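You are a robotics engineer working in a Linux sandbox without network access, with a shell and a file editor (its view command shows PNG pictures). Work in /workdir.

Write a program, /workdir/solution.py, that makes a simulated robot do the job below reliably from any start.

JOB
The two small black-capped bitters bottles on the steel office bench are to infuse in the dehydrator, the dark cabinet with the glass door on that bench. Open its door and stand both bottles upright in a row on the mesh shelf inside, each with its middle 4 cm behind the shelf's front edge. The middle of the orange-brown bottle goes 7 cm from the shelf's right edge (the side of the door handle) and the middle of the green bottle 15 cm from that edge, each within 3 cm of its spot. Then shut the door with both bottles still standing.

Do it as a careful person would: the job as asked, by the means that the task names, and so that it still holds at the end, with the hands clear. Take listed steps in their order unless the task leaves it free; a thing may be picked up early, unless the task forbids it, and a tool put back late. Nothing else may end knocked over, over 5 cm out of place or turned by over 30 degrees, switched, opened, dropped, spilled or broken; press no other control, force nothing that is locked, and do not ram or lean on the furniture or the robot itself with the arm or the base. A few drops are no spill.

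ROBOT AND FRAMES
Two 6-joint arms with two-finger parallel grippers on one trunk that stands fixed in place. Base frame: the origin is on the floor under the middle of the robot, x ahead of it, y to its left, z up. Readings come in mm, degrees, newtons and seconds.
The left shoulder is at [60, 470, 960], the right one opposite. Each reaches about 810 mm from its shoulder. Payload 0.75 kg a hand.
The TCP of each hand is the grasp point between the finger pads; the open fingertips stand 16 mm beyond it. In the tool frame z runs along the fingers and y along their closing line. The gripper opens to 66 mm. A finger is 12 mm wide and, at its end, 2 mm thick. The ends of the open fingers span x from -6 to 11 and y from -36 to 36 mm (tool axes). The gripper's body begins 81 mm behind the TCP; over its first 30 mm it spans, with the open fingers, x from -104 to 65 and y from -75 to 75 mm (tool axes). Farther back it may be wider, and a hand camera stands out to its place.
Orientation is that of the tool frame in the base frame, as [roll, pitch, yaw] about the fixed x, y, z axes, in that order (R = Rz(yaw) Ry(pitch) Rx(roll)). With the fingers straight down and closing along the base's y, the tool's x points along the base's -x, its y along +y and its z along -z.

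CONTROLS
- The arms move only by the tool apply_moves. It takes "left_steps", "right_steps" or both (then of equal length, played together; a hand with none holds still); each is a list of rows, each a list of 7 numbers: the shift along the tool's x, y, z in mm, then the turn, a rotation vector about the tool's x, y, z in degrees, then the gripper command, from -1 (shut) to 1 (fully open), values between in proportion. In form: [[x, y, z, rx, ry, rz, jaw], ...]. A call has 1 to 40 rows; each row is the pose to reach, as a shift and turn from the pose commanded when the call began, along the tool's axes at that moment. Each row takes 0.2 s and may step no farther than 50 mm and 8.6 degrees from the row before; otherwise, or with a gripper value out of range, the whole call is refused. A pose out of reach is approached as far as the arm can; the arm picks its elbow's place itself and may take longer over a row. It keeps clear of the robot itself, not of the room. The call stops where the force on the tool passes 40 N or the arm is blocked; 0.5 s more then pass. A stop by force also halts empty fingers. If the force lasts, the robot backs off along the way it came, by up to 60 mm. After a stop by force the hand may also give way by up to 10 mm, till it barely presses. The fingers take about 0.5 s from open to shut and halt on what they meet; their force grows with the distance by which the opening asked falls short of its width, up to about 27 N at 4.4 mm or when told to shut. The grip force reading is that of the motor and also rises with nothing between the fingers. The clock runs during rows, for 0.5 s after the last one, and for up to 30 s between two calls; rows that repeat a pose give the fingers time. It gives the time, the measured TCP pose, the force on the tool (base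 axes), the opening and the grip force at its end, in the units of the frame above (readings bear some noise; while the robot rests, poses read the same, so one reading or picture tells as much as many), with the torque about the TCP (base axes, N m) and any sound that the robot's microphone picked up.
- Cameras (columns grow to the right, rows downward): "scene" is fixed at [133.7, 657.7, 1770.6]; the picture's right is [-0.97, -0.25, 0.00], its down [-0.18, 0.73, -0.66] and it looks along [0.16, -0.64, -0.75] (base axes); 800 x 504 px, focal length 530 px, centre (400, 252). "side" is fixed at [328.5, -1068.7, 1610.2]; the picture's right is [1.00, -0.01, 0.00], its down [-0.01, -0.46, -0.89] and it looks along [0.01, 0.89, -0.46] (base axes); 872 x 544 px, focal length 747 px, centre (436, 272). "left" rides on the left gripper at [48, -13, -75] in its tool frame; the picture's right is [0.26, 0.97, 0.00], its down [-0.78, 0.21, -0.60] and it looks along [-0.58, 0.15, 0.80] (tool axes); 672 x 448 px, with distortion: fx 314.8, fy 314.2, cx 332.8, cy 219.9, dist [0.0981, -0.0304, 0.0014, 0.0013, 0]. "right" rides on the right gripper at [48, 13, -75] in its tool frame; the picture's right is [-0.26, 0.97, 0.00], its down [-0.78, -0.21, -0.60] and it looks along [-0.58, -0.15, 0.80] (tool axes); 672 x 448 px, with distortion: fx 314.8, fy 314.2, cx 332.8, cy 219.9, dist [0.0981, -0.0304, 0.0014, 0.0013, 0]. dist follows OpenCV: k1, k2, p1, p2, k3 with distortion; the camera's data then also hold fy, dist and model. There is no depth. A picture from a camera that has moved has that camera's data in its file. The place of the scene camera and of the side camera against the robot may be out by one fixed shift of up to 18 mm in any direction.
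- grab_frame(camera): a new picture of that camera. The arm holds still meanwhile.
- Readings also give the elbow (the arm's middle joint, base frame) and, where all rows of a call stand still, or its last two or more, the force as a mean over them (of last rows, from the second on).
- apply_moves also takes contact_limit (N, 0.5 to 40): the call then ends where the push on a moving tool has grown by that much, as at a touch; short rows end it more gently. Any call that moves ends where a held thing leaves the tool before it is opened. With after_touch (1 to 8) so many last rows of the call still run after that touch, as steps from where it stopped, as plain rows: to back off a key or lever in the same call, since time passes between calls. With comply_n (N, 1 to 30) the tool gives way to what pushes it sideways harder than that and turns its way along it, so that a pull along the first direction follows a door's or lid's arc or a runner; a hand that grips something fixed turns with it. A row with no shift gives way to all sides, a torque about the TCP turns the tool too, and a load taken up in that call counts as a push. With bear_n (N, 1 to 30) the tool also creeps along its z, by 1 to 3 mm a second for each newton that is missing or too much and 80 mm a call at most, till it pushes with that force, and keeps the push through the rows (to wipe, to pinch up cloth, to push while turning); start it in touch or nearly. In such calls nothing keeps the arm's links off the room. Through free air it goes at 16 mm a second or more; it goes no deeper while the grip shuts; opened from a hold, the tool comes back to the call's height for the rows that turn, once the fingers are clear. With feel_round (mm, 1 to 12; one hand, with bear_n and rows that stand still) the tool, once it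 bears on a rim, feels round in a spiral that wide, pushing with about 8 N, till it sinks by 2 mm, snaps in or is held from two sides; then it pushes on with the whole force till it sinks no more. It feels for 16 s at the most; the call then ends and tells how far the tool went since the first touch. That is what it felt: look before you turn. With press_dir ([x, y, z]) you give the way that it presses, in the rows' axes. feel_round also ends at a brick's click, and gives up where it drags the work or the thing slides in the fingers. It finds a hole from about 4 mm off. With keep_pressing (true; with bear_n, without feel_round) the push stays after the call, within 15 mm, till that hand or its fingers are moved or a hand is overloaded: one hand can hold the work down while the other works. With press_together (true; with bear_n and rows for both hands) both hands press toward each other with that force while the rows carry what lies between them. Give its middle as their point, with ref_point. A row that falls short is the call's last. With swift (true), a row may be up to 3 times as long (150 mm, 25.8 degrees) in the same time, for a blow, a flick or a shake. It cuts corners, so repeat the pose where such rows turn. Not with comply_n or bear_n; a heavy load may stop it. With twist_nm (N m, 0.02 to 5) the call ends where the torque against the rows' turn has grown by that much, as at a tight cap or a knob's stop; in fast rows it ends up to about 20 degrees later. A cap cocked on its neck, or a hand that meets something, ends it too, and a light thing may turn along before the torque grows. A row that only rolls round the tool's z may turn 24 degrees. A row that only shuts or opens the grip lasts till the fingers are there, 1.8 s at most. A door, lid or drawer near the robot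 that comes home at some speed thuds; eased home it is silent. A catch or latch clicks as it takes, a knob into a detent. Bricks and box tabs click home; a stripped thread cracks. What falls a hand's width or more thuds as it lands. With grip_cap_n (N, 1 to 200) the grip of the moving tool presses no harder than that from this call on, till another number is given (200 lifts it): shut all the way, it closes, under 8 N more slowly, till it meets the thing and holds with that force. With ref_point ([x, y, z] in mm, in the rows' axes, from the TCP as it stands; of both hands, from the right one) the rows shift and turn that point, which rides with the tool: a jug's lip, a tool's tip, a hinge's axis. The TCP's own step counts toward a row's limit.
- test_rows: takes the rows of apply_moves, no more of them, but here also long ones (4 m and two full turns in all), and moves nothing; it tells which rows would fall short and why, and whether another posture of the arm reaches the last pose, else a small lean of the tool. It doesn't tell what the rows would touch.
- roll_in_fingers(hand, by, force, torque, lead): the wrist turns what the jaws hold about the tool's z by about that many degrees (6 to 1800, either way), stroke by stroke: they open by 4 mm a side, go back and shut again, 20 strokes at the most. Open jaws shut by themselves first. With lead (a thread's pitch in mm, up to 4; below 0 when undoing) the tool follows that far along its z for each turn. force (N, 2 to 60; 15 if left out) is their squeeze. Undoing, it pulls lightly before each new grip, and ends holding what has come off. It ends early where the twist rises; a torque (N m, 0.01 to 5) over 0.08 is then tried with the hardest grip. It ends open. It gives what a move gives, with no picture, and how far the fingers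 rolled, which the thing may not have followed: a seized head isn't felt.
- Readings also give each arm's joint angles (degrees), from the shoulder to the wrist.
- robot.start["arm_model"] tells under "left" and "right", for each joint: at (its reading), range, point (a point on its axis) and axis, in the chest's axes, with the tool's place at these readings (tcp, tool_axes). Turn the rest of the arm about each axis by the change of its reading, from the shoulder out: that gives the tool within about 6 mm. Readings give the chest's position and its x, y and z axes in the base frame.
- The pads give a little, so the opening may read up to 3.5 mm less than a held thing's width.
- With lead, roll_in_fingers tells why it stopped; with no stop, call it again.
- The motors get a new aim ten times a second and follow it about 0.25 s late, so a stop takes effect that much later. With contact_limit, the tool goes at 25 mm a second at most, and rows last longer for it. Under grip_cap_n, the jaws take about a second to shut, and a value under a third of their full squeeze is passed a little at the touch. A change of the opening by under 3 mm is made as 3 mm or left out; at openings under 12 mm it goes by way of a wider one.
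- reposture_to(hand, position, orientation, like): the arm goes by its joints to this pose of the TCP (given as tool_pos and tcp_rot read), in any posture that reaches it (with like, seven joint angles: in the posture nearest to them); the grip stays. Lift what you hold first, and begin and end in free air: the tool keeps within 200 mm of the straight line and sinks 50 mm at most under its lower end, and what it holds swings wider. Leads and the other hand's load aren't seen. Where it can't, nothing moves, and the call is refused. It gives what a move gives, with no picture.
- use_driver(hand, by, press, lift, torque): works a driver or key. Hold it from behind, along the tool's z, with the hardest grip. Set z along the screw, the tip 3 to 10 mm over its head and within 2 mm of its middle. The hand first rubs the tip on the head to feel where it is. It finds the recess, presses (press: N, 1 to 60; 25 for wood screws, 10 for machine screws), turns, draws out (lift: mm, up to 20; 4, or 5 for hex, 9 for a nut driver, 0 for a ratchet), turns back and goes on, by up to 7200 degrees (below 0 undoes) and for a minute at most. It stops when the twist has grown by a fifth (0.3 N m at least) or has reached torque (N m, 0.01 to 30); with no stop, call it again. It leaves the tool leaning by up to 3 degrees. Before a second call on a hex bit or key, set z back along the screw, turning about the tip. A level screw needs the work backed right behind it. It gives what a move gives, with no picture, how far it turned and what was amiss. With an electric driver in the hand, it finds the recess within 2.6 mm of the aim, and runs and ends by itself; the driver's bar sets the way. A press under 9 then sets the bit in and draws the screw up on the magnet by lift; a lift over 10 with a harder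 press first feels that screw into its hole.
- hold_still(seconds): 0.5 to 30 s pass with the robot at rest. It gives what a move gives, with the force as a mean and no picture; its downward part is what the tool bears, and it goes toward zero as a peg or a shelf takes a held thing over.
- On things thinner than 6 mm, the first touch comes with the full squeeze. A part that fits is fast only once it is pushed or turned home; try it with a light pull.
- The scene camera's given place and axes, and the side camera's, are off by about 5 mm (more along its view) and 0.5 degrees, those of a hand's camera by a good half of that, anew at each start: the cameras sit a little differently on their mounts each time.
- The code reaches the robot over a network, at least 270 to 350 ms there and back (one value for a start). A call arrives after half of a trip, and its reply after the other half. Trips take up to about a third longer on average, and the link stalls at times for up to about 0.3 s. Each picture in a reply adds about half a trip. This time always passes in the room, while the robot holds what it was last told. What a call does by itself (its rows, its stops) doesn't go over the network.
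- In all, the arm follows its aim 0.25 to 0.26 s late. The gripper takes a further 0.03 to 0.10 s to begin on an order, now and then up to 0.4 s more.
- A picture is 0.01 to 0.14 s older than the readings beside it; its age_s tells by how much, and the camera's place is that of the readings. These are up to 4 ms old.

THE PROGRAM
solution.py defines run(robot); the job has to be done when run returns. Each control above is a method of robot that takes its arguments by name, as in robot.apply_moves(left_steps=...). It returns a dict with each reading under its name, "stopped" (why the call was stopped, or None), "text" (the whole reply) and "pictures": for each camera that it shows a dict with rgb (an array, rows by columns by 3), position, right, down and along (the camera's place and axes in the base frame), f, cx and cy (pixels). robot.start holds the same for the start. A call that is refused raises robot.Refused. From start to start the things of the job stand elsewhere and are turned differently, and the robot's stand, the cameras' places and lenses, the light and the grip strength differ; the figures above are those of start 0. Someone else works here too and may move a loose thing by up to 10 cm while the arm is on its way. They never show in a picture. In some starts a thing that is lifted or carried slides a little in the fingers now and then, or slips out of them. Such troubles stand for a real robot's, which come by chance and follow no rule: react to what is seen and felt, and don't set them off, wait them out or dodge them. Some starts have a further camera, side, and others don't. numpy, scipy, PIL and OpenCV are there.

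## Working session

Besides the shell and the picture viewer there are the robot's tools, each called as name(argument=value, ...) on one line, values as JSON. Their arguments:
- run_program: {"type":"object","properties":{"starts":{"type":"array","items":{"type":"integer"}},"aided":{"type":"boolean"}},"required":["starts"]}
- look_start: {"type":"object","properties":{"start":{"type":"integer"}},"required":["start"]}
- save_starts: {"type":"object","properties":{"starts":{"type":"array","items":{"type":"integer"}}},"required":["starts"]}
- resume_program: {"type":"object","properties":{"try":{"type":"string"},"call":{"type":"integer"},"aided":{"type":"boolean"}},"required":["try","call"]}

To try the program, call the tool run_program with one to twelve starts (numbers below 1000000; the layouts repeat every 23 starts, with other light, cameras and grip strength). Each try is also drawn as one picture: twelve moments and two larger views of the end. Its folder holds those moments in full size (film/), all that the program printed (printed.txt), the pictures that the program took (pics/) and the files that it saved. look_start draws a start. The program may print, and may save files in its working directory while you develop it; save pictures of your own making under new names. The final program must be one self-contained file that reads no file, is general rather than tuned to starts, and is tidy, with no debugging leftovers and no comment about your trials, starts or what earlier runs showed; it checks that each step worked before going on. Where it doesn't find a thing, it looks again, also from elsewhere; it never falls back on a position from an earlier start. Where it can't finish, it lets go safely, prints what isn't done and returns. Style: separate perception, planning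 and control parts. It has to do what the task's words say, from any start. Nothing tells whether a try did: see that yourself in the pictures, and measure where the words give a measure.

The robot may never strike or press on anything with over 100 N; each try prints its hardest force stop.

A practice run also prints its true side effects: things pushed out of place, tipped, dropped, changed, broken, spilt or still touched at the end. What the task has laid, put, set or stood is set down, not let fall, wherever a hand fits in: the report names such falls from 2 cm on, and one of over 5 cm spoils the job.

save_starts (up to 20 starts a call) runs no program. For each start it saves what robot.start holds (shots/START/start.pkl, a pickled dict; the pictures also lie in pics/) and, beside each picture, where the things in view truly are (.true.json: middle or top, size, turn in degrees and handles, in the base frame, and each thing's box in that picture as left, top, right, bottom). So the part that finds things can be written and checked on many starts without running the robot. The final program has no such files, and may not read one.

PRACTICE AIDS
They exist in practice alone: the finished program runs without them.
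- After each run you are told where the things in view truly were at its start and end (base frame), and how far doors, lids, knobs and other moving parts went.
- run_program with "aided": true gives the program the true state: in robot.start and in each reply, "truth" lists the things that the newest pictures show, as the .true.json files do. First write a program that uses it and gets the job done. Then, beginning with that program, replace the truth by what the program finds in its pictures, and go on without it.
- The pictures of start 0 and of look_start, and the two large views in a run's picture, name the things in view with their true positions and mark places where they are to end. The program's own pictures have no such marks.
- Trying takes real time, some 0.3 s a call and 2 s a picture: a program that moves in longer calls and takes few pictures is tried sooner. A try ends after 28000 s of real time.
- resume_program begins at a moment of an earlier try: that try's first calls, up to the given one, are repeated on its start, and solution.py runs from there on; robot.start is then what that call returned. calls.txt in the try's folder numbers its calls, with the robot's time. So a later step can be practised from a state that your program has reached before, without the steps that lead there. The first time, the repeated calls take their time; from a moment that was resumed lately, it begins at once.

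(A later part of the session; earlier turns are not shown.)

run_program(starts=[6,13,9,10,17,18], aided=true)

```text
start 6: the program ran to its end; ended at 381 s after 172 calls; force stops 0; side effects: none; picture: runs/008_start6/film.png
truly, at the start (base frame, mm): dehydrator door middle [521.0, -171.0, 1034.0], turned to 0.0 degrees (shut 0.0, open 105.0); orange bitters bottle middle [283.0, -175.0, 972.0], turned 141.0 degrees; celery bitters bottle middle [357.0, -284.0, 972.0], turned -141.0 degrees; dehydrator dry key middle [446.0, -234.0, 1195.0], slid to -0.0 (shut 0.0, open 4.0); orange slice middle [479.0, -83.0, 903.0], turned -159.0 degrees
truly, at the end (base frame, mm): dehydrator door middle [521.0, -171.0, 1034.0], turned to -0.0 degrees (shut 0.0, open 105.0); orange bitters bottle middle [509.0, -281.0, 1036.0], turned 111.0 degrees; celery bitters bottle middle [574.0, -217.0, 1036.0], turned -139.0 degrees; dehydrator dry key middle [446.0, -234.0, 1195.0], slid to -0.0 (shut 0.0, open 4.0); orange slice middle [479.0, -83.0, 903.0], turned -159.0 degrees
truly, parts that move: dehydrator door turns from 0 (shut) to 105 (open) degrees: 0 at the start, 0 to 64.8 on the way, -0 at the end; dehydrator dry key slides from 0 (shut) to 4 (open) mm: -0 at the start, -0 to -0 on the way, -0 at the end; dehydrator tray slides from 0 (shut) to 220 (open) mm: 0 at the start, 0 to 0 on the way, 0 at the end; coin counter switch turns from 0 (shut) to 44 (open) degrees: -0 at the start, -0 to -0 on the way, -0 at the end; dehydrator fan turns from 0 (shut) to 360 (open) degrees: 0 at the start, 0 to 0 on the way, 0 at the end
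Done: both bottles stand on their spots and the door is shut.
END {'orange': array([  74.9, -255.4,   63.7]), 'green': array([  74.7, -163.7,   64. ])} calls 172 clock 380.1

start 13: the program ran to its end; ended at 330 s after 147 calls; force stops 1, the hardest at 45 N; side effects: none; picture: runs/008_start13/film.png
truly, at the start (base frame, mm): dehydrator door middle [489.0, 147.0, 1034.0], turned to 0.0 degrees (shut 0.0, open 105.0); orange bitters bottle middle [332.0, -49.0, 972.0], turned 176.0 degrees; celery bitters bottle middle [448.0, -55.0, 972.0], turned 91.0 degrees; dehydrator dry key middle [481.0, 50.0, 1195.0], slid to -0.0 (shut 0.0, open 4.0); orange slice middle [397.0, 180.0, 903.0], turned -114.0 degrees; coin counter switch middle [524.0, 500.0, 985.0], turned to -0.0 degrees (shut 0.0, open 44.0)
truly, at the end (base frame, mm): dehydrator door middle [489.0, 147.0, 1034.0], turned to -0.0 degrees (shut 0.0, open 105.0); orange bitters bottle middle [559.0, 62.0, 1036.0], turned -179.0 degrees; celery bitters bottle middle [560.0, 150.0, 1036.0], turned 110.0 degrees; dehydrator dry key middle [481.0, 50.0, 1195.0], slid to -0.0 (shut 0.0, open 4.0); orange slice middle [397.0, 180.0, 903.0], turned -114.0 degrees
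truly, parts that move: dehydrator door turns from 0 (shut) to 105 (open) degrees: 0 at the start, 0 to 101 on the way, -0 at the end; dehydrator dry key slides from 0 (shut) to 4 (open) mm: -0 at the start, -0 to -0 on the way, -0 at the end; coin counter switch turns from 0 (shut) to 44 (open) degrees: -0 at the start, -0 to -0 on the way, -0 at the end; dehydrator tray slides from 0 (shut) to 220 (open) mm: 0 at the start, 0 to 0.1 on the way, 0.1 at the end; dehydrator fan turns from 0 (shut) to 360 (open) degrees: 0 at the start, 0 to 0 on the way, 0 at the end
The door's swing was stopped: stopped in row 40 (left hand): the force on the tool passed its limit at 45 N (the readings are from after the stop); the commanded pose is now the measured one.
Done: both bottles stand on their spots and the door is shut.
END {'orange': array([  70.7, -252.9,   64.5]), 'green': array([  71.9, -172.8,   64.2])} calls 147 clock 328.9

start 9: the program ran to its end; ended at 260 s after 123 calls; force stops 0; side effects: none; picture: runs/008_start9/film.png
truly, at the start (base frame, mm): dehydrator door middle [539.0, -3.0, 1034.0], turned to 0.0 degrees (shut 0.0, open 105.0); orange bitters bottle middle [390.0, -214.0, 972.0], turned 90.0 degrees; celery bitters bottle middle [480.0, -219.0, 972.0], turned 90.0 degrees; dehydrator dry key middle [531.0, -100.0, 1195.0], slid to -0.0 (shut 0.0, open 4.0); orange slice middle [447.0, 30.0, 903.0], turned -114.0 degrees; coin counter switch middle [574.0, 350.0, 985.0], turned to -0.0 degrees (shut 0.0, open 44.0)
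truly, at the end (base frame, mm): dehydrator door middle [539.0, -3.0, 1034.0], turned to 0.0 degrees (shut 0.0, open 105.0); orange bitters bottle middle [611.0, -88.0, 1036.0], turned 87.0 degrees; celery bitters bottle middle [612.0, -1.0, 1036.0], turned 103.0 degrees; dehydrator dry key middle [531.0, -100.0, 1195.0], slid to -0.0 (shut 0.0, open 4.0); tip cup middle [457.0, 476.0, 935.0], turned 170.0 degrees; orange slice middle [447.0, 30.0, 903.0], turned -114.0 degrees; orange slice middle [450.0, 650.0, 903.0], turned 90.0 degrees; coin counter switch middle [574.0, 350.0, 985.0], turned to -0.0 degrees (shut 0.0, open 44.0)
truly, parts that move: dehydrator door turns from 0 (shut) to 105 (open) degrees: 0 at the start, 0 to 64.2 on the way, 0 at the end; dehydrator dry key slides from 0 (shut) to 4 (open) mm: -0 at the start, -0 to -0 on the way, -0 at the end; coin counter switch turns from 0 (shut) to 44 (open) degrees: -0 at the start, -0 to -0 on the way, -0 at the end; dehydrator tray slides from 0 (shut) to 220 (open) mm: 0 at the start, 0 to 0 on the way, 0 at the end; dehydrator fan turns from 0 (shut) to 360 (open) degrees: 0 at the start, 0 to 0 on the way, 0 at the end
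Setback: the green bottle has slid in the fingers.
Done: both bottles stand on their spots and the door is shut.
END {'orange': array([  73.8, -254.1,   64.4]), 'green': array([  75.9, -167.1,   63.9])} calls 123 clock 259.7

start 10: the program ran to its end; ended at 278 s after 120 calls; force stops 0; side effects: none; picture: runs/008_start10/film.png
truly, at the start (base frame, mm): dehydrator door middle [489.0, -103.0, 1034.0], turned to 0.0 degrees (shut 0.0, open 105.0); orange bitters bottle middle [340.0, -313.0, 972.0], turned 90.0 degrees; celery bitters bottle middle [456.0, -303.0, 972.0], turned -80.0 degrees; dehydrator dry key middle [481.0, -200.0, 1195.0], slid to -0.0 (shut 0.0, open 4.0); tip cup middle [407.0, 377.0, 935.0], turned 170.0 degrees; two-unit coin middle [407.0, 393.0, 905.0], turned -137.0 degrees; one-unit coin middle [393.0, 369.0, 905.0], turned -46.0 degrees; orange slice middle [400.0, 550.0, 903.0], turned 90.0 degrees; fifty-cent coin middle [421.0, 369.0, 905.0], turned 63.0 degrees; coin counter switch middle [524.0, 250.0, 985.0], turned to -0.0 degrees (shut 0.0, open 44.0); orange slice middle [397.0, -70.0, 903.0], turned -114.0 degrees; date label printer print key middle [637.0, 630.0, 1014.0], slid to -0.0 (shut 0.0, open 4.0)
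truly, at the end (base frame, mm): dehydrator door middle [489.0, -103.0, 1034.0], turned to -0.0 degrees (shut 0.0, open 105.0); orange bitters bottle middle [560.0, -187.0, 1036.0], turned 90.0 degrees; celery bitters bottle middle [560.0, -97.0, 1036.0], turned -74.0 degrees; tip cup middle [407.0, 377.0, 935.0], turned 170.0 degrees; dehydrator dry key middle [481.0, -200.0, 1195.0], slid to -0.0 (shut 0.0, open 4.0); two-unit coin middle [407.0, 393.0, 905.0], turned -137.0 degrees; one-unit coin middle [393.0, 369.0, 905.0], turned -46.0 degrees; orange slice middle [400.0, 550.0, 903.0], turned 90.0 degrees; fifty-cent coin middle [421.0, 369.0, 905.0], turned 63.0 degrees; orange slice middle [397.0, -70.0, 903.0], turned -114.0 degrees; coin counter switch middle [524.0, 250.0, 985.0], turned to -0.0 degrees (shut 0.0, open 44.0); date label printer print key middle [637.0, 630.0, 1014.0], slid to -0.0 (shut 0.0, open 4.0)
truly, parts that move: dehydrator door turns from 0 (shut) to 105 (open) degrees: 0 at the start, 0 to 70.1 on the way, -0 at the end; dehydrator dry key slides from 0 (shut) to 4 (open) mm: -0 at the start, -0 to -0 on the way, -0 at the end; coin counter switch turns from 0 (shut) to 44 (open) degrees: -0 at the start, -0 to -0 on the way, -0 at the end; date label printer print key slides from 0 (shut) to 4 (open) mm: -0 at the start, -0 to -0 on the way, -0 at the end; dehydrator tray slides from 0 (shut) to 220 (open) mm: 0 at the start, 0 to 0 on the way, 0 at the end
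Done: both bottles stand on their spots and the door is shut.
END {'orange': array([  73.8, -253.3,   64.5]), 'green': array([  73.7, -163. ,   64.3])} calls 120 clock 277.1

start 17: the program ran to its end; ended at 228 s after 107 calls; force stops 0; side effects: none; picture: runs/008_start17/film.png
truly, at the start (base frame, mm): dehydrator door middle [539.0, -3.0, 1034.0], turned to 0.0 degrees (shut 0.0, open 105.0); orange bitters bottle middle [390.0, -218.0, 972.0], turned 90.0 degrees; celery bitters bottle middle [480.0, -223.0, 972.0], turned 90.0 degrees; dehydrator dry key middle [531.0, -100.0, 1195.0], slid to -0.0 (shut 0.0, open 4.0); orange slice middle [447.0, 30.0, 903.0], turned -114.0 degrees; coin counter switch middle [574.0, 350.0, 985.0], turned to -0.0 degrees (shut 0.0, open 44.0)
truly, at the end (base frame, mm): dehydrator door middle [539.0, -3.0, 1034.0], turned to 0.0 degrees (shut 0.0, open 105.0); orange bitters bottle middle [610.0, -89.0, 1036.0], turned 92.0 degrees; celery bitters bottle middle [610.0, 3.0, 1036.0], turned 94.0 degrees; dehydrator dry key middle [531.0, -100.0, 1195.0], slid to -0.0 (shut 0.0, open 4.0); tip cup middle [457.0, 472.0, 935.0], turned 170.0 degrees; orange slice middle [447.0, 30.0, 903.0], turned -114.0 degrees; orange slice middle [450.0, 650.0, 903.0], turned 90.0 degrees; coin counter switch middle [574.0, 350.0, 985.0], turned to -0.0 degrees (shut 0.0, open 44.0)
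truly, parts that move: dehydrator door turns from 0 (shut) to 105 (open) degrees: 0 at the start, 0 to 63.5 on the way, 0 at the end; dehydrator dry key slides from 0 (shut) to 4 (open) mm: -0 at the start, -0 to -0 on the way, -0 at the end; coin counter switch turns from 0 (shut) to 44 (open) degrees: -0 at the start, -0 to -0 on the way, -0 at the end; dehydrator tray slides from 0 (shut) to 220 (open) mm: 0 at the start, 0 to 0 on the way, 0 at the end; dehydrator fan turns from 0 (shut) to 360 (open) degrees: 0 at the start, 0 to 0 on the way, 0 at the end
Done: both bottles stand on their spots and the door is shut.
END {'orange': array([  73.4, -255.1,   64.4]), 'green': array([  75.6, -163.4,   63.7])} calls 107 clock 227.2

start 18: the program ran to its end; ended at 245 s after 108 calls; force stops 0; side effects: none; picture: runs/008_start18/film.png
truly, at the start (base frame, mm): dehydrator door middle [539.0, -103.0, 1034.0], turned to 0.0 degrees (shut 0.0, open 105.0); orange bitters bottle middle [390.0, -331.0, 972.0], turned 90.0 degrees; celery bitters bottle middle [504.0, -314.0, 972.0], turned 82.0 degrees; dehydrator dry key middle [531.0, -200.0, 1195.0], slid to -0.0 (shut 0.0, open 4.0); tip cup middle [457.0, 359.0, 935.0], turned 170.0 degrees; orange slice middle [450.0, 550.0, 903.0], turned 90.0 degrees; fifty-cent coin middle [471.0, 351.0, 905.0], turned 63.0 degrees; orange slice middle [447.0, -70.0, 903.0], turned -114.0 degrees; coin counter switch middle [574.0, 250.0, 985.0], turned to -0.0 degrees (shut 0.0, open 44.0); date label printer print key middle [687.0, 630.0, 1014.0], slid to -0.0 (shut 0.0, open 4.0)
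truly, at the end (base frame, mm): dehydrator door middle [539.0, -103.0, 1034.0], turned to 0.0 degrees (shut 0.0, open 105.0); orange bitters bottle middle [609.0, -187.0, 1036.0], turned 89.0 degrees; celery bitters bottle middle [607.0, -98.0, 1036.0], turned 89.0 degrees; dehydrator dry key middle [531.0, -200.0, 1195.0], slid to -0.0 (shut 0.0, open 4.0); tip cup middle [457.0, 359.0, 935.0], turned 170.0 degrees; orange slice middle [450.0, 550.0, 903.0], turned 90.0 degrees; orange slice middle [447.0, -70.0, 903.0], turned -114.0 degrees; fifty-cent coin middle [471.0, 351.0, 905.0], turned 63.0 degrees; coin counter switch middle [574.0, 250.0, 985.0], turned to -0.0 degrees (shut 0.0, open 44.0); date label printer print key middle [687.0, 630.0, 1014.0], slid to -0.0 (shut 0.0, open 4.0)
truly, parts that move: dehydrator door turns from 0 (shut) to 105 (open) degrees: 0 at the start, 0 to 69.1 on the way, 0 at the end; dehydrator dry key slides from 0 (shut) to 4 (open) mm: -0 at the start, -0 to -0 on the way, -0 at the end; coin counter switch turns from 0 (shut) to 44 (open) degrees: -0 at the start, -0 to -0 on the way, -0 at the end; date label printer print key slides from 0 (shut) to 4 (open) mm: -0 at the start, -0 to -0 on the way, -0 at the end; dehydrator fan turns from 0 (shut) to 360 (open) degrees: 0 at the start, 0 to 0 on the way, 0 at the end; dehydrator tray slides from 0 (shut) to 220 (open) mm: 0 at the start, 0 to 0 on the way, 0 at the end
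Done: both bottles stand on their spots and the door is shut.
END {'orange': array([  70.5, -252.5,   64.3]), 'green': array([  67.4, -164.8,   64.7])} calls 108 clock 244.6
```

```bash
cd /workdir; grep -n "stopped" -B14 -A10 runs/008_start13/trace.txt | cut -c1-220; grep "slid" -B22 -A22 runs/008_start9/trace.txt | cut -c1-190 | grep -v "miss\|see right 0"
```

```text
296-    spot left orange False (array([  70.7, -252.9,   64.5]), array([0., 0., 1.]))
297-SHUT_DOOR
298-SWING_DOOR 0
299-  #122 jaw 28 -> 28.0 way [-129.  -179.8  253.6  -20.2   34.9]  
300-  #123 t=270 l n=28 way [-285.7  128.2  190.5  -99.9   45.7] lag [0.44, -1.18, -0.56, -0.59, 0.98, 0.41] F [2.4, 0.4, -7.1] w 28.0  
301-      miss [ 2.3  1.5 -2.9  0.1  0.7]
302-  #124 t=272 l n=3 way [-287.2  126.9  192.8 -100.2   45.5] lag [0.54, -0.68, -0.18, -0.63, 0.58, 0.07] F [7.3, 2.9, 0.0] w 28.0  
303-      miss [ 0.8  0.1 -0.7 -0.2  0.5]
304-  #125 see left 0/29 door 100.6 [0. 0. 0.] [ 0.3 -0.1 -0.5 -1.8 -1.7  1.8]
305-  #126 t=274 l n=5 way [-291.5  111.4  179.5 -100.4   44.9] lag [0.27, -0.56, 0.12, -0.32, -0.24, 0.1] F [7.2, 7.4, 5.2] w 28.0  
306-      miss [-1.  -1.4  0.1 -0.4 -0.1]
307-  #127 t=276 l n=7 way [-296.8   83.4  151.  -100.    44.8] lag [0.09, -0.35, -0.1, -0.16, -0.17, 0.26] F [8.2, 5.5, 5.0] w 28.0  
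308-      miss [-1.5 -1.6 -0.1 -0.  -0.2]
309-  #128 jaw 0 -> 6.5 way [-296.    83.4  150.7  -99.8   44.7]  
310:  #129 t=287 l n=45 way [-278.2 -129.9  155.4  -64.5   18.1] lag [-9.65, 65.53, -71.43, 201.1, 49.38, -221.52] F [1.5, -1.8, 0.4] w 6.5 stopped in row 40 (left hand): the force on the tool passed its limit at 45 N (t
311-      miss [-225.5  172.9    1.2  -58.3    3.1]
312-  #130 t=288 l n=1 way [-278.8 -129.3  155.1  -64.6   18.4] lag [0.1, -0.87, -0.57, -2.44, 0.37, 2.0] F [2.0, 1.4, -9.7] w 6.5  
313-  #131 jaw 28 -> 27.5 way [-279.9 -129.1  159.7  -64.8   17.5]  
314-  #132 t=294 l n=10 way [-305.7  -74.8  187.7  -65.1   15.8] lag [-0.94, 0.07, 0.28, 2.63, -1.04, -2.82] F [5.1, -9.2, 4.0] w 27.5  
315-      miss [-1.5  2.6  9.9 -0.3 -1.8]
316-MEASURE_DOOR
317-  #133 t=298 l n=9 way [-284.2  -35.2  290.1  -30.4   44.9] lag [-1.23, 0.03, -1.02, 1.05, 1.17, -1.22] F [-2.3, 5.5, -11.5] w 27.5  
318-      miss [ 1.6 -0.2  0.1 -0.4 -0.1]
319-  #134 see left 60/74 door 60.9 [ 0.4 -0.3  0.4] [ 0.3 -0.  -0.5 -1.7 -1.8  1.7]
320-  #134 see left 59/74 door 60.9 [ 0.3 -0.2  0.5] [ 0.3 -0.  -0.5 -1.7 -1.8  1.8]
PICK_UP green
  #59 jaw 66 -> 65.9 way [-131.5 -290.4  251.4   10.3   34.9]  
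  #60 t=136 r n=11 way [-128.  -396.6  129.1   10.    -9.8] lag [-0.33, -0.42, -0.19, -0.53, 0.28, 0.07] F [0.9, 2.6, 7.4] w 65.9  
  #61 see right 31/41 door 63.6 [ 0.2 -0.6  1.2] [ 0.3  0.4 -0.1 -0.4 -2.2 -2.4]
    standing green (array([ -56. , -384.7,   -0.8]), 'by', array([-0. , -0.9, -0.8])) [0.74, 0.77]
  #62 t=140 r n=8 way [ -87.8 -389.6  130.6    9.8   -9.9] lag [-0.33, -0.4, -0.7, -0.68, 0.2, 0.83] F [-9.6, -8.1, 3.3] w 65.9  
  #63 see right 27/34 door 63.6 [-0.1  0.1 -0.3] [ 0.3  0.4 -0.1 -0.4 -2.3 -2.3]
    standing green (array([ -54.9, -384.2,   -0.5]), 'by', array([ 0.7,  0.4, -0. ])) [0.73, 0.76]
  #64 t=142 r n=7 way [ -52.6 -383.6  130.5   10.1  -10.4] lag [-0.07, -0.78, -0.82, 0.06, -0.42, 0.0] F [-9.2, -6.5, 2.9] w 65.9  
  #65 jaw 0 -> 28.4 way [ -52.  -382.8  130.8   10.2  -10.3]  
  #66 TRUE celery [ -54.  -386.     0.8] tilt 0
    held green (array([ -54.3, -384.8,    0.1]), array([0., 0.]), 'by', array([ 0.4, -0.7,  0.4]), 'tool', array([ 0.2, -1.6, -2.8])) [0.73, 0.73]
BRING [ -54.3 -384.8   18.    10. ] 8.0
  #67 TRUE celery [ -52.  -387.     2.8] tilt 1
  #67 t=147 r n=5 way [ -50.4 -385.   153.5    9.7  -10.8] lag [0.09, -3.09, -0.77, -0.27, 0.32, -0.19] F [1.6, 1.2, -15.5] w 28.1  
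    held green (array([ -49.9, -385.2,    3.1]), array([-0.4, -0.8]), 'by', array([  1.9,   0.1, -19.8]), 'tool', array([20. , -2. , -4.7])) [0.62, 0.47]
!! SETBACK the green bottle has slid in the fingers
LET_GO
PUT_BACK
SET_DOWN
  #69 TRUE celery [ -51.  -389.    11.8] tilt 1
  #69 t=149 r n=3 way [ -48.6 -385.9  161.8    9.4  -10.7] lag [-0.11, -3.47, -1.02, -0.28, -0.06, -0.31] F [-0.1, 0.2, -14.7] w 28.1  
  #70 TRUE celery [ -50.  -389.     0.8] tilt 0
  #70 t=151 r n=8 way [ -49.  -386.3  151.     9.7  -12.3] lag [0.19, -0.07, 0.04, 0.4, -0.22, 0.02] F [-0.7, -0.4, 13.1] w 28.1  
RELEASE
  #71 t=152 r n=1 way [ -49.3 -385.4  151.4   10.   -12.5] lag [0.0, -1.6, -0.43, 0.22, 0.12, -0.2] F [1.8, 3.5, -2.9] w 28.1  
  #72 jaw 54 -> 54.0 way [ -49.1 -385.9  150.6   10.   -12.3]  
  #73 t=157 r n=9 way [ -98.2 -393.3  144.8   10.2  -11.4] lag [-0.13, -2.7, -0.21, -0.18, 0.58, 0.06] F [10.1, 7.9, -6.7] w 54.0  
LOCATE ('orange', 'green')
  #74 see scene 147/191 door 63.6
    spot scene orange False False
    spot scene green False (array([ -50.8, -388. ,    0. ]), array([0., 0., 1.]))
  #75 see side 138/277 door 63.7
    spot side orange False False
  #76 t=164 r n=10 way [-160.7 -387.6  252.1   30.2   34.8] lag [-0.12, -0.54, -0.66, -0.33, -0.01, 0.37] F [-7.4, -5.6, -8.1] w 54.0  
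```

View /workdir/runs/008_start13/film.png

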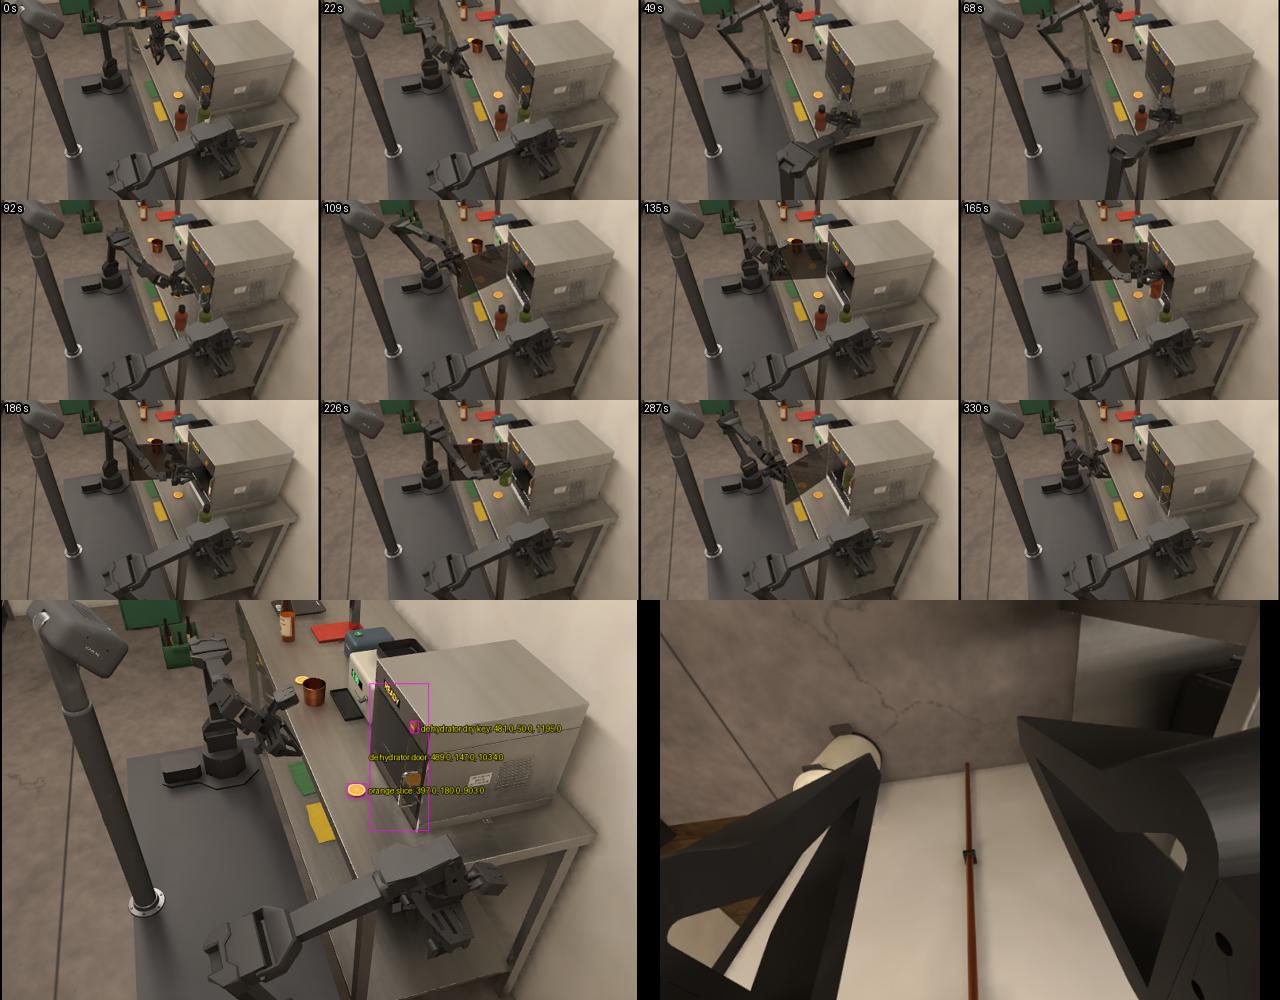

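```bash
cd /workdir && ls && wc -l src/*.py && cat src/0_model.py
```

```text
__pycache__
ba.py
ba2.pkl
ba2.py
ba3.pkl
ba3.py
build.sh
cal.py
cal2.py
col.py
data.py
dev.py
ed.py
exlib.py
fake.py
fing.py
fr.py
fr2.py
fr3.py
kin0.py
lib0.py
meas1.py
mont.py
ov.py
pf.sh
pics
prog.py
rect.py
rep.py
runs
shots
solution.py
src
start0
summ.py
t1.py
t10.py
t2.py
t20.py
t21.py
t22.py
t23.py
t24.py
t25.py
t3.py
t4.py
t5.py
t6.py
t7.py
t8.py
t9.py
tips.py
v
  310 src/0_model.py
  698 src/1_perception.py
  390 src/2_planning.py
  546 src/3_control.py
   87 src/9_debug.py
 2031 total
"""Stand the two bitters bottles on the dehydrator's shelf and shut its door.

The parts, in order: models (geometry, robot, dehydrator, bottle), perception,
planning, control, and the job itself. Lengths are in mm and angles in degrees.

Most of the work is done in the cabinet frame: its origin is the foot of the door's
hinge on the bench top, x points into the cabinet, y to the left and z up.
A "way" is a hand pose in that frame: [x, y, z, yaw, pitch], pitch positive downward.
A "stop" is a place of a carried bottle: [x, y, z of its foot, yaw of the hand].
"""
from copy import copy, deepcopy
from dataclasses import dataclass, field, replace
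from functools import cache

import cv2
import numpy as np
from scipy.ndimage import map_coordinates
from scipy.spatial.transform import Rotation

# ======================================================================================
# Models: geometry
# ======================================================================================

X, Y, Z = np.eye(3)


def rot(axis, angle):
    """Rotation matrices about the axis 0, 1 or 2, for any array of angles."""
    angle = np.radians(angle)
    i, j = (axis + 1) % 3, (axis + 2) % 3
    R = np.zeros(np.shape(angle) + (3, 3))
    R[..., axis, axis] = 1
    R[..., i, i] = R[..., j, j] = np.cos(angle)
    R[..., j, i] = np.sin(angle)
    R[..., i, j] = -np.sin(angle)
    return R


def pose(R, p):
    T = np.zeros(np.broadcast_shapes(np.shape(R)[:-2], np.shape(p)[:-1]) + (4, 4))
    T[..., :3, :3], T[..., :3, 3], T[..., 3, 3] = R, p, 1
    return T


def inverse(T):
    R = np.swapaxes(T[..., :3, :3], -1, -2)
    return pose(R, -(R @ T[..., :3, 3:])[..., 0])


def transform(T, points):
    """Points (n, 3) under one pose or under each of many."""
    return points @ np.swapaxes(T[..., :3, :3], -1, -2) + T[..., None, :3, 3]


def nudge(six):
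    """The pose that a shift and a rotation vector stand for."""
    return pose(Rotation.from_rotvec(six[3:], degrees=True).as_matrix(), six[:3])


def shift_and_turn(T):
    """The shift and the rotation vector of a pose."""
    turn = Rotation.from_matrix(T[..., :3, :3]).as_rotvec(degrees=True)
    return np.concatenate([T[..., :3, 3], turn], -1)


def length(v):
    return np.sqrt((v * v).sum(-1))


def unit(v):
    return v / np.maximum(length(v), 1e-9)[..., None]


def ramp(value, low, high):
    return np.clip((value - low) / (high - low), 0, 1)


def grid(*axes):
    """All combinations of the given values, one to a row."""
    return np.stack(np.meshgrid(*axes, indexing="ij"), -1).reshape(-1, len(axes)).astype(float)


def way_pose(way):
    way = np.asarray(way, float)
    return pose(rot(2, way[..., 3]) @ rot(1, 90 + way[..., 4]), way[..., :3])


def way_of(T):
    """The way nearest to a hand pose."""
    yaw = np.degrees(np.arctan2(-T[0, 1], T[1, 1]))
    ahead = rot(2, -yaw) @ T[:3, 2]
    return np.array([*T[:3, 3], yaw, np.degrees(np.arctan2(-ahead[2], ahead[0]))])


def moved(way, ahead=0.0, up=0.0, along=0.0):
    """A way shifted level ahead, straight up, and along the fingers."""
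    way = np.array(way, float)
    way[..., :3] += ahead * rot(2, way[..., 3])[..., 0] + up * Z + along * way_pose(way)[..., :3, 2]
    return way


# ======================================================================================
# Models: robot
# ======================================================================================

SIDES = ("right", "left")
SHOULDER = {"right": np.array([60.0, -470, 960]), "left": np.array([60.0, 470, 960])}
UPPER_ARM = np.array([59.55, 0, 300])
FOREARM = 300.0
HAND = 199.75
FULL_OPENING = 66.0
JOINT_LOW = np.array([-105.0, -100, 20, -174, 10, -174])
JOINT_HIGH = np.array([105.0, 69, 166, 174, 125, 174])
# Sag in degrees for each mm that a degree of the joint lifts the hand; friction in degrees, and its rise with the sag.
SAG = np.array([0, 0.19, 0.07, 0.07, 0.04, 0])
LOAD_SAG = np.array([0, 0.07, 0.03, 0.2, 0.12, 0])
FRICTION = np.array([0.15, 0.15, 0.4, 0.22, 0.15, 0.07])
FRICTION_RISE = np.array([0, 0.5, 0.1, 0, 0, 0])


def other_side(side):
    return SIDES[1 - SIDES.index(side)]


def joints_of(reading, side):
    """The six joint angles, with the same sense of turning for both arms."""
    q = np.delete(np.array(reading[f"{side}_joint angles"], float), 2)
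    return q if side == "right" else q * [-1, 1, 1, -1, 1, -1]


def tool_of(reading, side):
    R = Rotation.from_euler("xyz", reading[f"{side}_tcp_rot"], degrees=True).as_matrix()
    return pose(R, reading[f"{side}_tool_pos"])


def links(q, side):
    """The poses of upper arm, forearm and tool in the base frame."""
    upper = rot(2, q[..., 0]) @ rot(1, q[..., 1])
    fore = upper @ rot(1, q[..., 2]) @ rot(2, q[..., 3])
    tool = fore @ rot(1, q[..., 4]) @ rot(2, q[..., 5])
    elbow = SHOULDER[side] + upper @ UPPER_ARM
    tip = elbow + FOREARM * fore[..., 2] + HAND * tool[..., 2]
    return pose(upper, SHOULDER[side]), pose(fore, elbow), pose(tool, tip)


def forward(q, side):
    return links(q, side)[2]


def solve_joints(T, side):
    """Joint angles for tool poses, elbow up; out of reach, the arm is taken as stretched."""
    wrist = T[..., :3, 3] - HAND * T[..., :3, 2] - SHOULDER[side]
    upper, kink = length(UPPER_ARM), np.arctan2(UPPER_ARM[0], UPPER_ARM[2])
    bend = np.arccos(np.clip((length(wrist) ** 2 - upper ** 2 - FOREARM ** 2) / (2 * upper * FOREARM), -1, 1))
    lean = np.arctan2(length(wrist[..., :2]), wrist[..., 2])
    lean = lean - np.arctan2(FOREARM * np.sin(bend), upper + FOREARM * np.cos(bend))
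    arm = np.degrees([np.arctan2(wrist[..., 1], wrist[..., 0]), lean - kink, bend + kink])
    M = np.swapaxes(rot(2, arm[0]) @ rot(1, arm[1] + arm[2]), -1, -2) @ T[..., :3, :3]
    hand = np.degrees([np.arctan2(M[..., 1, 2], M[..., 0, 2]), np.arccos(np.clip(M[..., 2, 2], -1, 1)),
                       np.arctan2(M[..., 2, 1], -M[..., 2, 0])])
    return np.stack([*arm, *hand], -1)


def joint_lag(q, side, loaded):
    """How far the joints hang behind their commands by weight, and how much more friction holds them back."""
    steps = 0.5 * np.eye(6)
    rise = (forward(q[..., None, :] + steps, side) - forward(q[..., None, :] - steps, side))[..., 2, 3]
    sag = (SAG + loaded * LOAD_SAG) * rise
    return sag, FRICTION + FRICTION_RISE * np.abs(sag)


def finger_balls(opening):
    """Balls (x, y, z, radius) that fill the two fingers, in the tool frame."""
    balls = []
    for z in (14.5, 8, 0, -9, -20, -32, -45):
        part = (16 - z) / 61
        radius = 1.5 + 9.5 * part
        for x in np.linspace(-6 - 14 * part + radius, 11 + 12 * part - radius, 3):
            balls += [[x, s * (opening / 2 + radius), z, radius] for s in (1, -1)]
    balls += [[x, s * (opening / 2 + 17), -66, 16] for x in (-9, 11) for s in (1, -1)]
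    return np.array(balls)


def hand_balls(side, opening):
    """Fingers, rail, motor, bracket and camera, in the tool frame."""
    camera_y = 13 if side == "right" else -13
    body = [[x, y, -96, 15] for x in (-10, 10) for y in (-62, -40, -14, 14, 40, 62)]
    body += [[0, 0, z, r] for z, r in ((-125, 34), (-160, 34), (-200, 42))]
    body += [[-84, 0, -116, 25], [-84, 0, -138, 25], [-52, 0, -130, 25]]
    body += [[34, camera_y, -95, 10], [53, camera_y, -84, 15]]
    return np.vstack([finger_balls(opening), body])


UPPER_BALLS = np.array([[0, 0, z, 28] for z in (110, 155, 200, 245)] + [[0, 0, 290, 36]], float)
FORE_BALLS = np.array([[0, 0, z, r] for z, r in ((0, 44), (45, 42), (90, 30), (130, 28), (170, 28),
                                                 (205, 36), (250, 40))], float)


def arm_balls(q, side, opening):
    """Centres (base frame) and radii of balls that cover an arm."""
    parts = (UPPER_BALLS, FORE_BALLS, hand_balls(side, opening))
    centres = [transform(T, balls[:, :3]) for T, balls in zip(links(q, side), parts)]
    return np.concatenate(centres, -2), np.concatenate([balls[:, 3] for balls in parts])


# ======================================================================================
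# Models: dehydrator and bottles
# ======================================================================================

BENCH_HEIGHT = 900.0
BENCH_FRONT, BENCH_RIGHT = -185.0, -465.0
MIDDLE = -166.0
SHELF_HEIGHT, SHELF_FRONT, SHELF_RIGHT = 64.0, 25.0, -316.0
RIM_BACK, RIM_TOP, TAB_TOP, CEILING = 31.0, 73.0, 91.5, 260.0
DOOR_WIDTH = 334.0
HANDLE, HANDLE_RADIUS = np.array([-34.0, -306, 0]), 5.2

# Boxes are given as [lowest corner, highest corner].
CABINET_BOXES = np.array([
    [[1, -335.4, CEILING], [410, 3.4, 329]],            # hood with the control panel
    [[12, -335, 0], [410, -326, CEILING]],              # right wall
    [[12, -6, 0], [410, 3, CEILING]],                   # left wall
    [[12, -335, 0], [410, 3, 31]],                      # floor
    [[335, -335, 0], [410, 3, CEILING]],                # back wall
    [[15, -205.5, 61], [29, -126.5, TAB_TOP]],          # the shelf's pull tab
    [[26.8, -311, 60], [RIM_BACK, -21, RIM_TOP]],       # its front rim
    [[26.8, -316, 60], [325, -307, RIM_TOP]],           # its right rim
], float)
KEEP_OUT_BOXES = np.array([
    [[-7, -280, 281], [1, -252, 309]],                  # the DRY key
    [[-130, 30, 0], [500, 1500, 220]],                  # the things left of the cabinet
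    [[480, -2000, 0], [600, 2000, 1000]],               # the wall behind it
], float)
DOOR_BOX = np.array([[0, -DOOR_WIDTH, 12], [8, 2.5, 258]], float)
HANDLE_BOXES = np.array([
    [[-39, -311, 85], [-29, -301, 188]],
    [[-34, -311, 180], [0, -301, 190]],
    [[-34, -311, 80], [0, -301, 90]],
], float)

COLOURS = ("orange", "green")
SPOT = {"orange": np.array([SHELF_FRONT + 40, SHELF_RIGHT + 70, SHELF_HEIGHT]),
        "green": np.array([SHELF_FRONT + 40, SHELF_RIGHT + 150, SHELF_HEIGHT])}
SPOT_TOLERANCE = 30.0
BODY_RADIUS, SHOULDER_FOOT = 34.0, 92.0
CAP_RADIUS, CAP_FOOT, CAP_TOP = 15.7, 114.0, 145.0


def door_pose(angle):
    return pose(rot(2, -np.asarray(angle, float)), np.zeros(3))


def box_distance(points, box):
    beyond = np.maximum(box[0] - points, points - box[1])
    return length(np.maximum(beyond, 0)) + np.minimum(beyond.max(-1), 0)


@dataclass
class Bottle:
    """A bottle: the middle of its base, and the direction from there to its cap."""
    foot: np.ndarray
    axis: np.ndarray = field(default_factory=Z.copy)

    @property
    def upright(self):
        return self.axis[2] > 0.95

    @property
    def on_shelf(self):
        return self.foot[0] > SHELF_FRONT and -326 < self.foot[1] < -6 and self.foot[2] > SHELF_HEIGHT - 15

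    @property
    def past_rim(self):
        return self.on_shelf and self.foot[0] > RIM_BACK + BODY_RADIUS + 3

    @property
    def floor(self):
        """The height of what it stands on, or is held over."""
        return SHELF_HEIGHT if self.on_shelf else 0.0

    def at(self, height):
        return self.foot + np.multiply.outer(height, self.axis)

    def under(self, T):
        return Bottle(transform(T, self.foot[None])[0], T[:3, :3] @ self.axis)

    def ring(self, height, radius, count):
        first = unit(np.cross(self.axis, X if abs(self.axis[0]) < 0.7 else Y))
        turn = np.linspace(0, 2 * np.pi, count, endpoint=False)[:, None]
        return self.at(height) + radius * (np.cos(turn) * first + np.sin(turn) * np.cross(self.axis, first))

    def balls(self):
        """Balls (x, y, z, radius) that fill the bottle."""
        core = np.c_[self.at(np.array([34.0, 56, 78, 116, 129])), [BODY_RADIUS] * 3 + [CAP_RADIUS] * 2]
        base = np.c_[self.ring(4, BODY_RADIUS - 4, 16), np.full(16, 4)]
        top = np.c_[self.ring(CAP_TOP - 3, CAP_RADIUS - 3, 6), np.full(6, 3)]
        return np.vstack([core, base, top])

    def distance(self, points):
        height = (points - self.foot) @ self.axis
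        radial = length(points - self.at(height))

        def drum(radius, low, high):
            out = np.stack([radial - radius, np.maximum(low - height, height - high)], -1)
            return length(np.maximum(out, 0)) + np.minimum(out.max(-1), 0)

        slope = unit(np.array([CAP_FOOT - SHOULDER_FOOT, BODY_RADIUS - CAP_RADIUS]))
        shoulder = (radial - BODY_RADIUS) * slope[0] + (height - SHOULDER_FOOT) * slope[1]
        body = np.maximum(drum(BODY_RADIUS, 0, CAP_FOOT), shoulder)
        return np.minimum(body, drum(CAP_RADIUS, CAP_FOOT, CAP_TOP))
```

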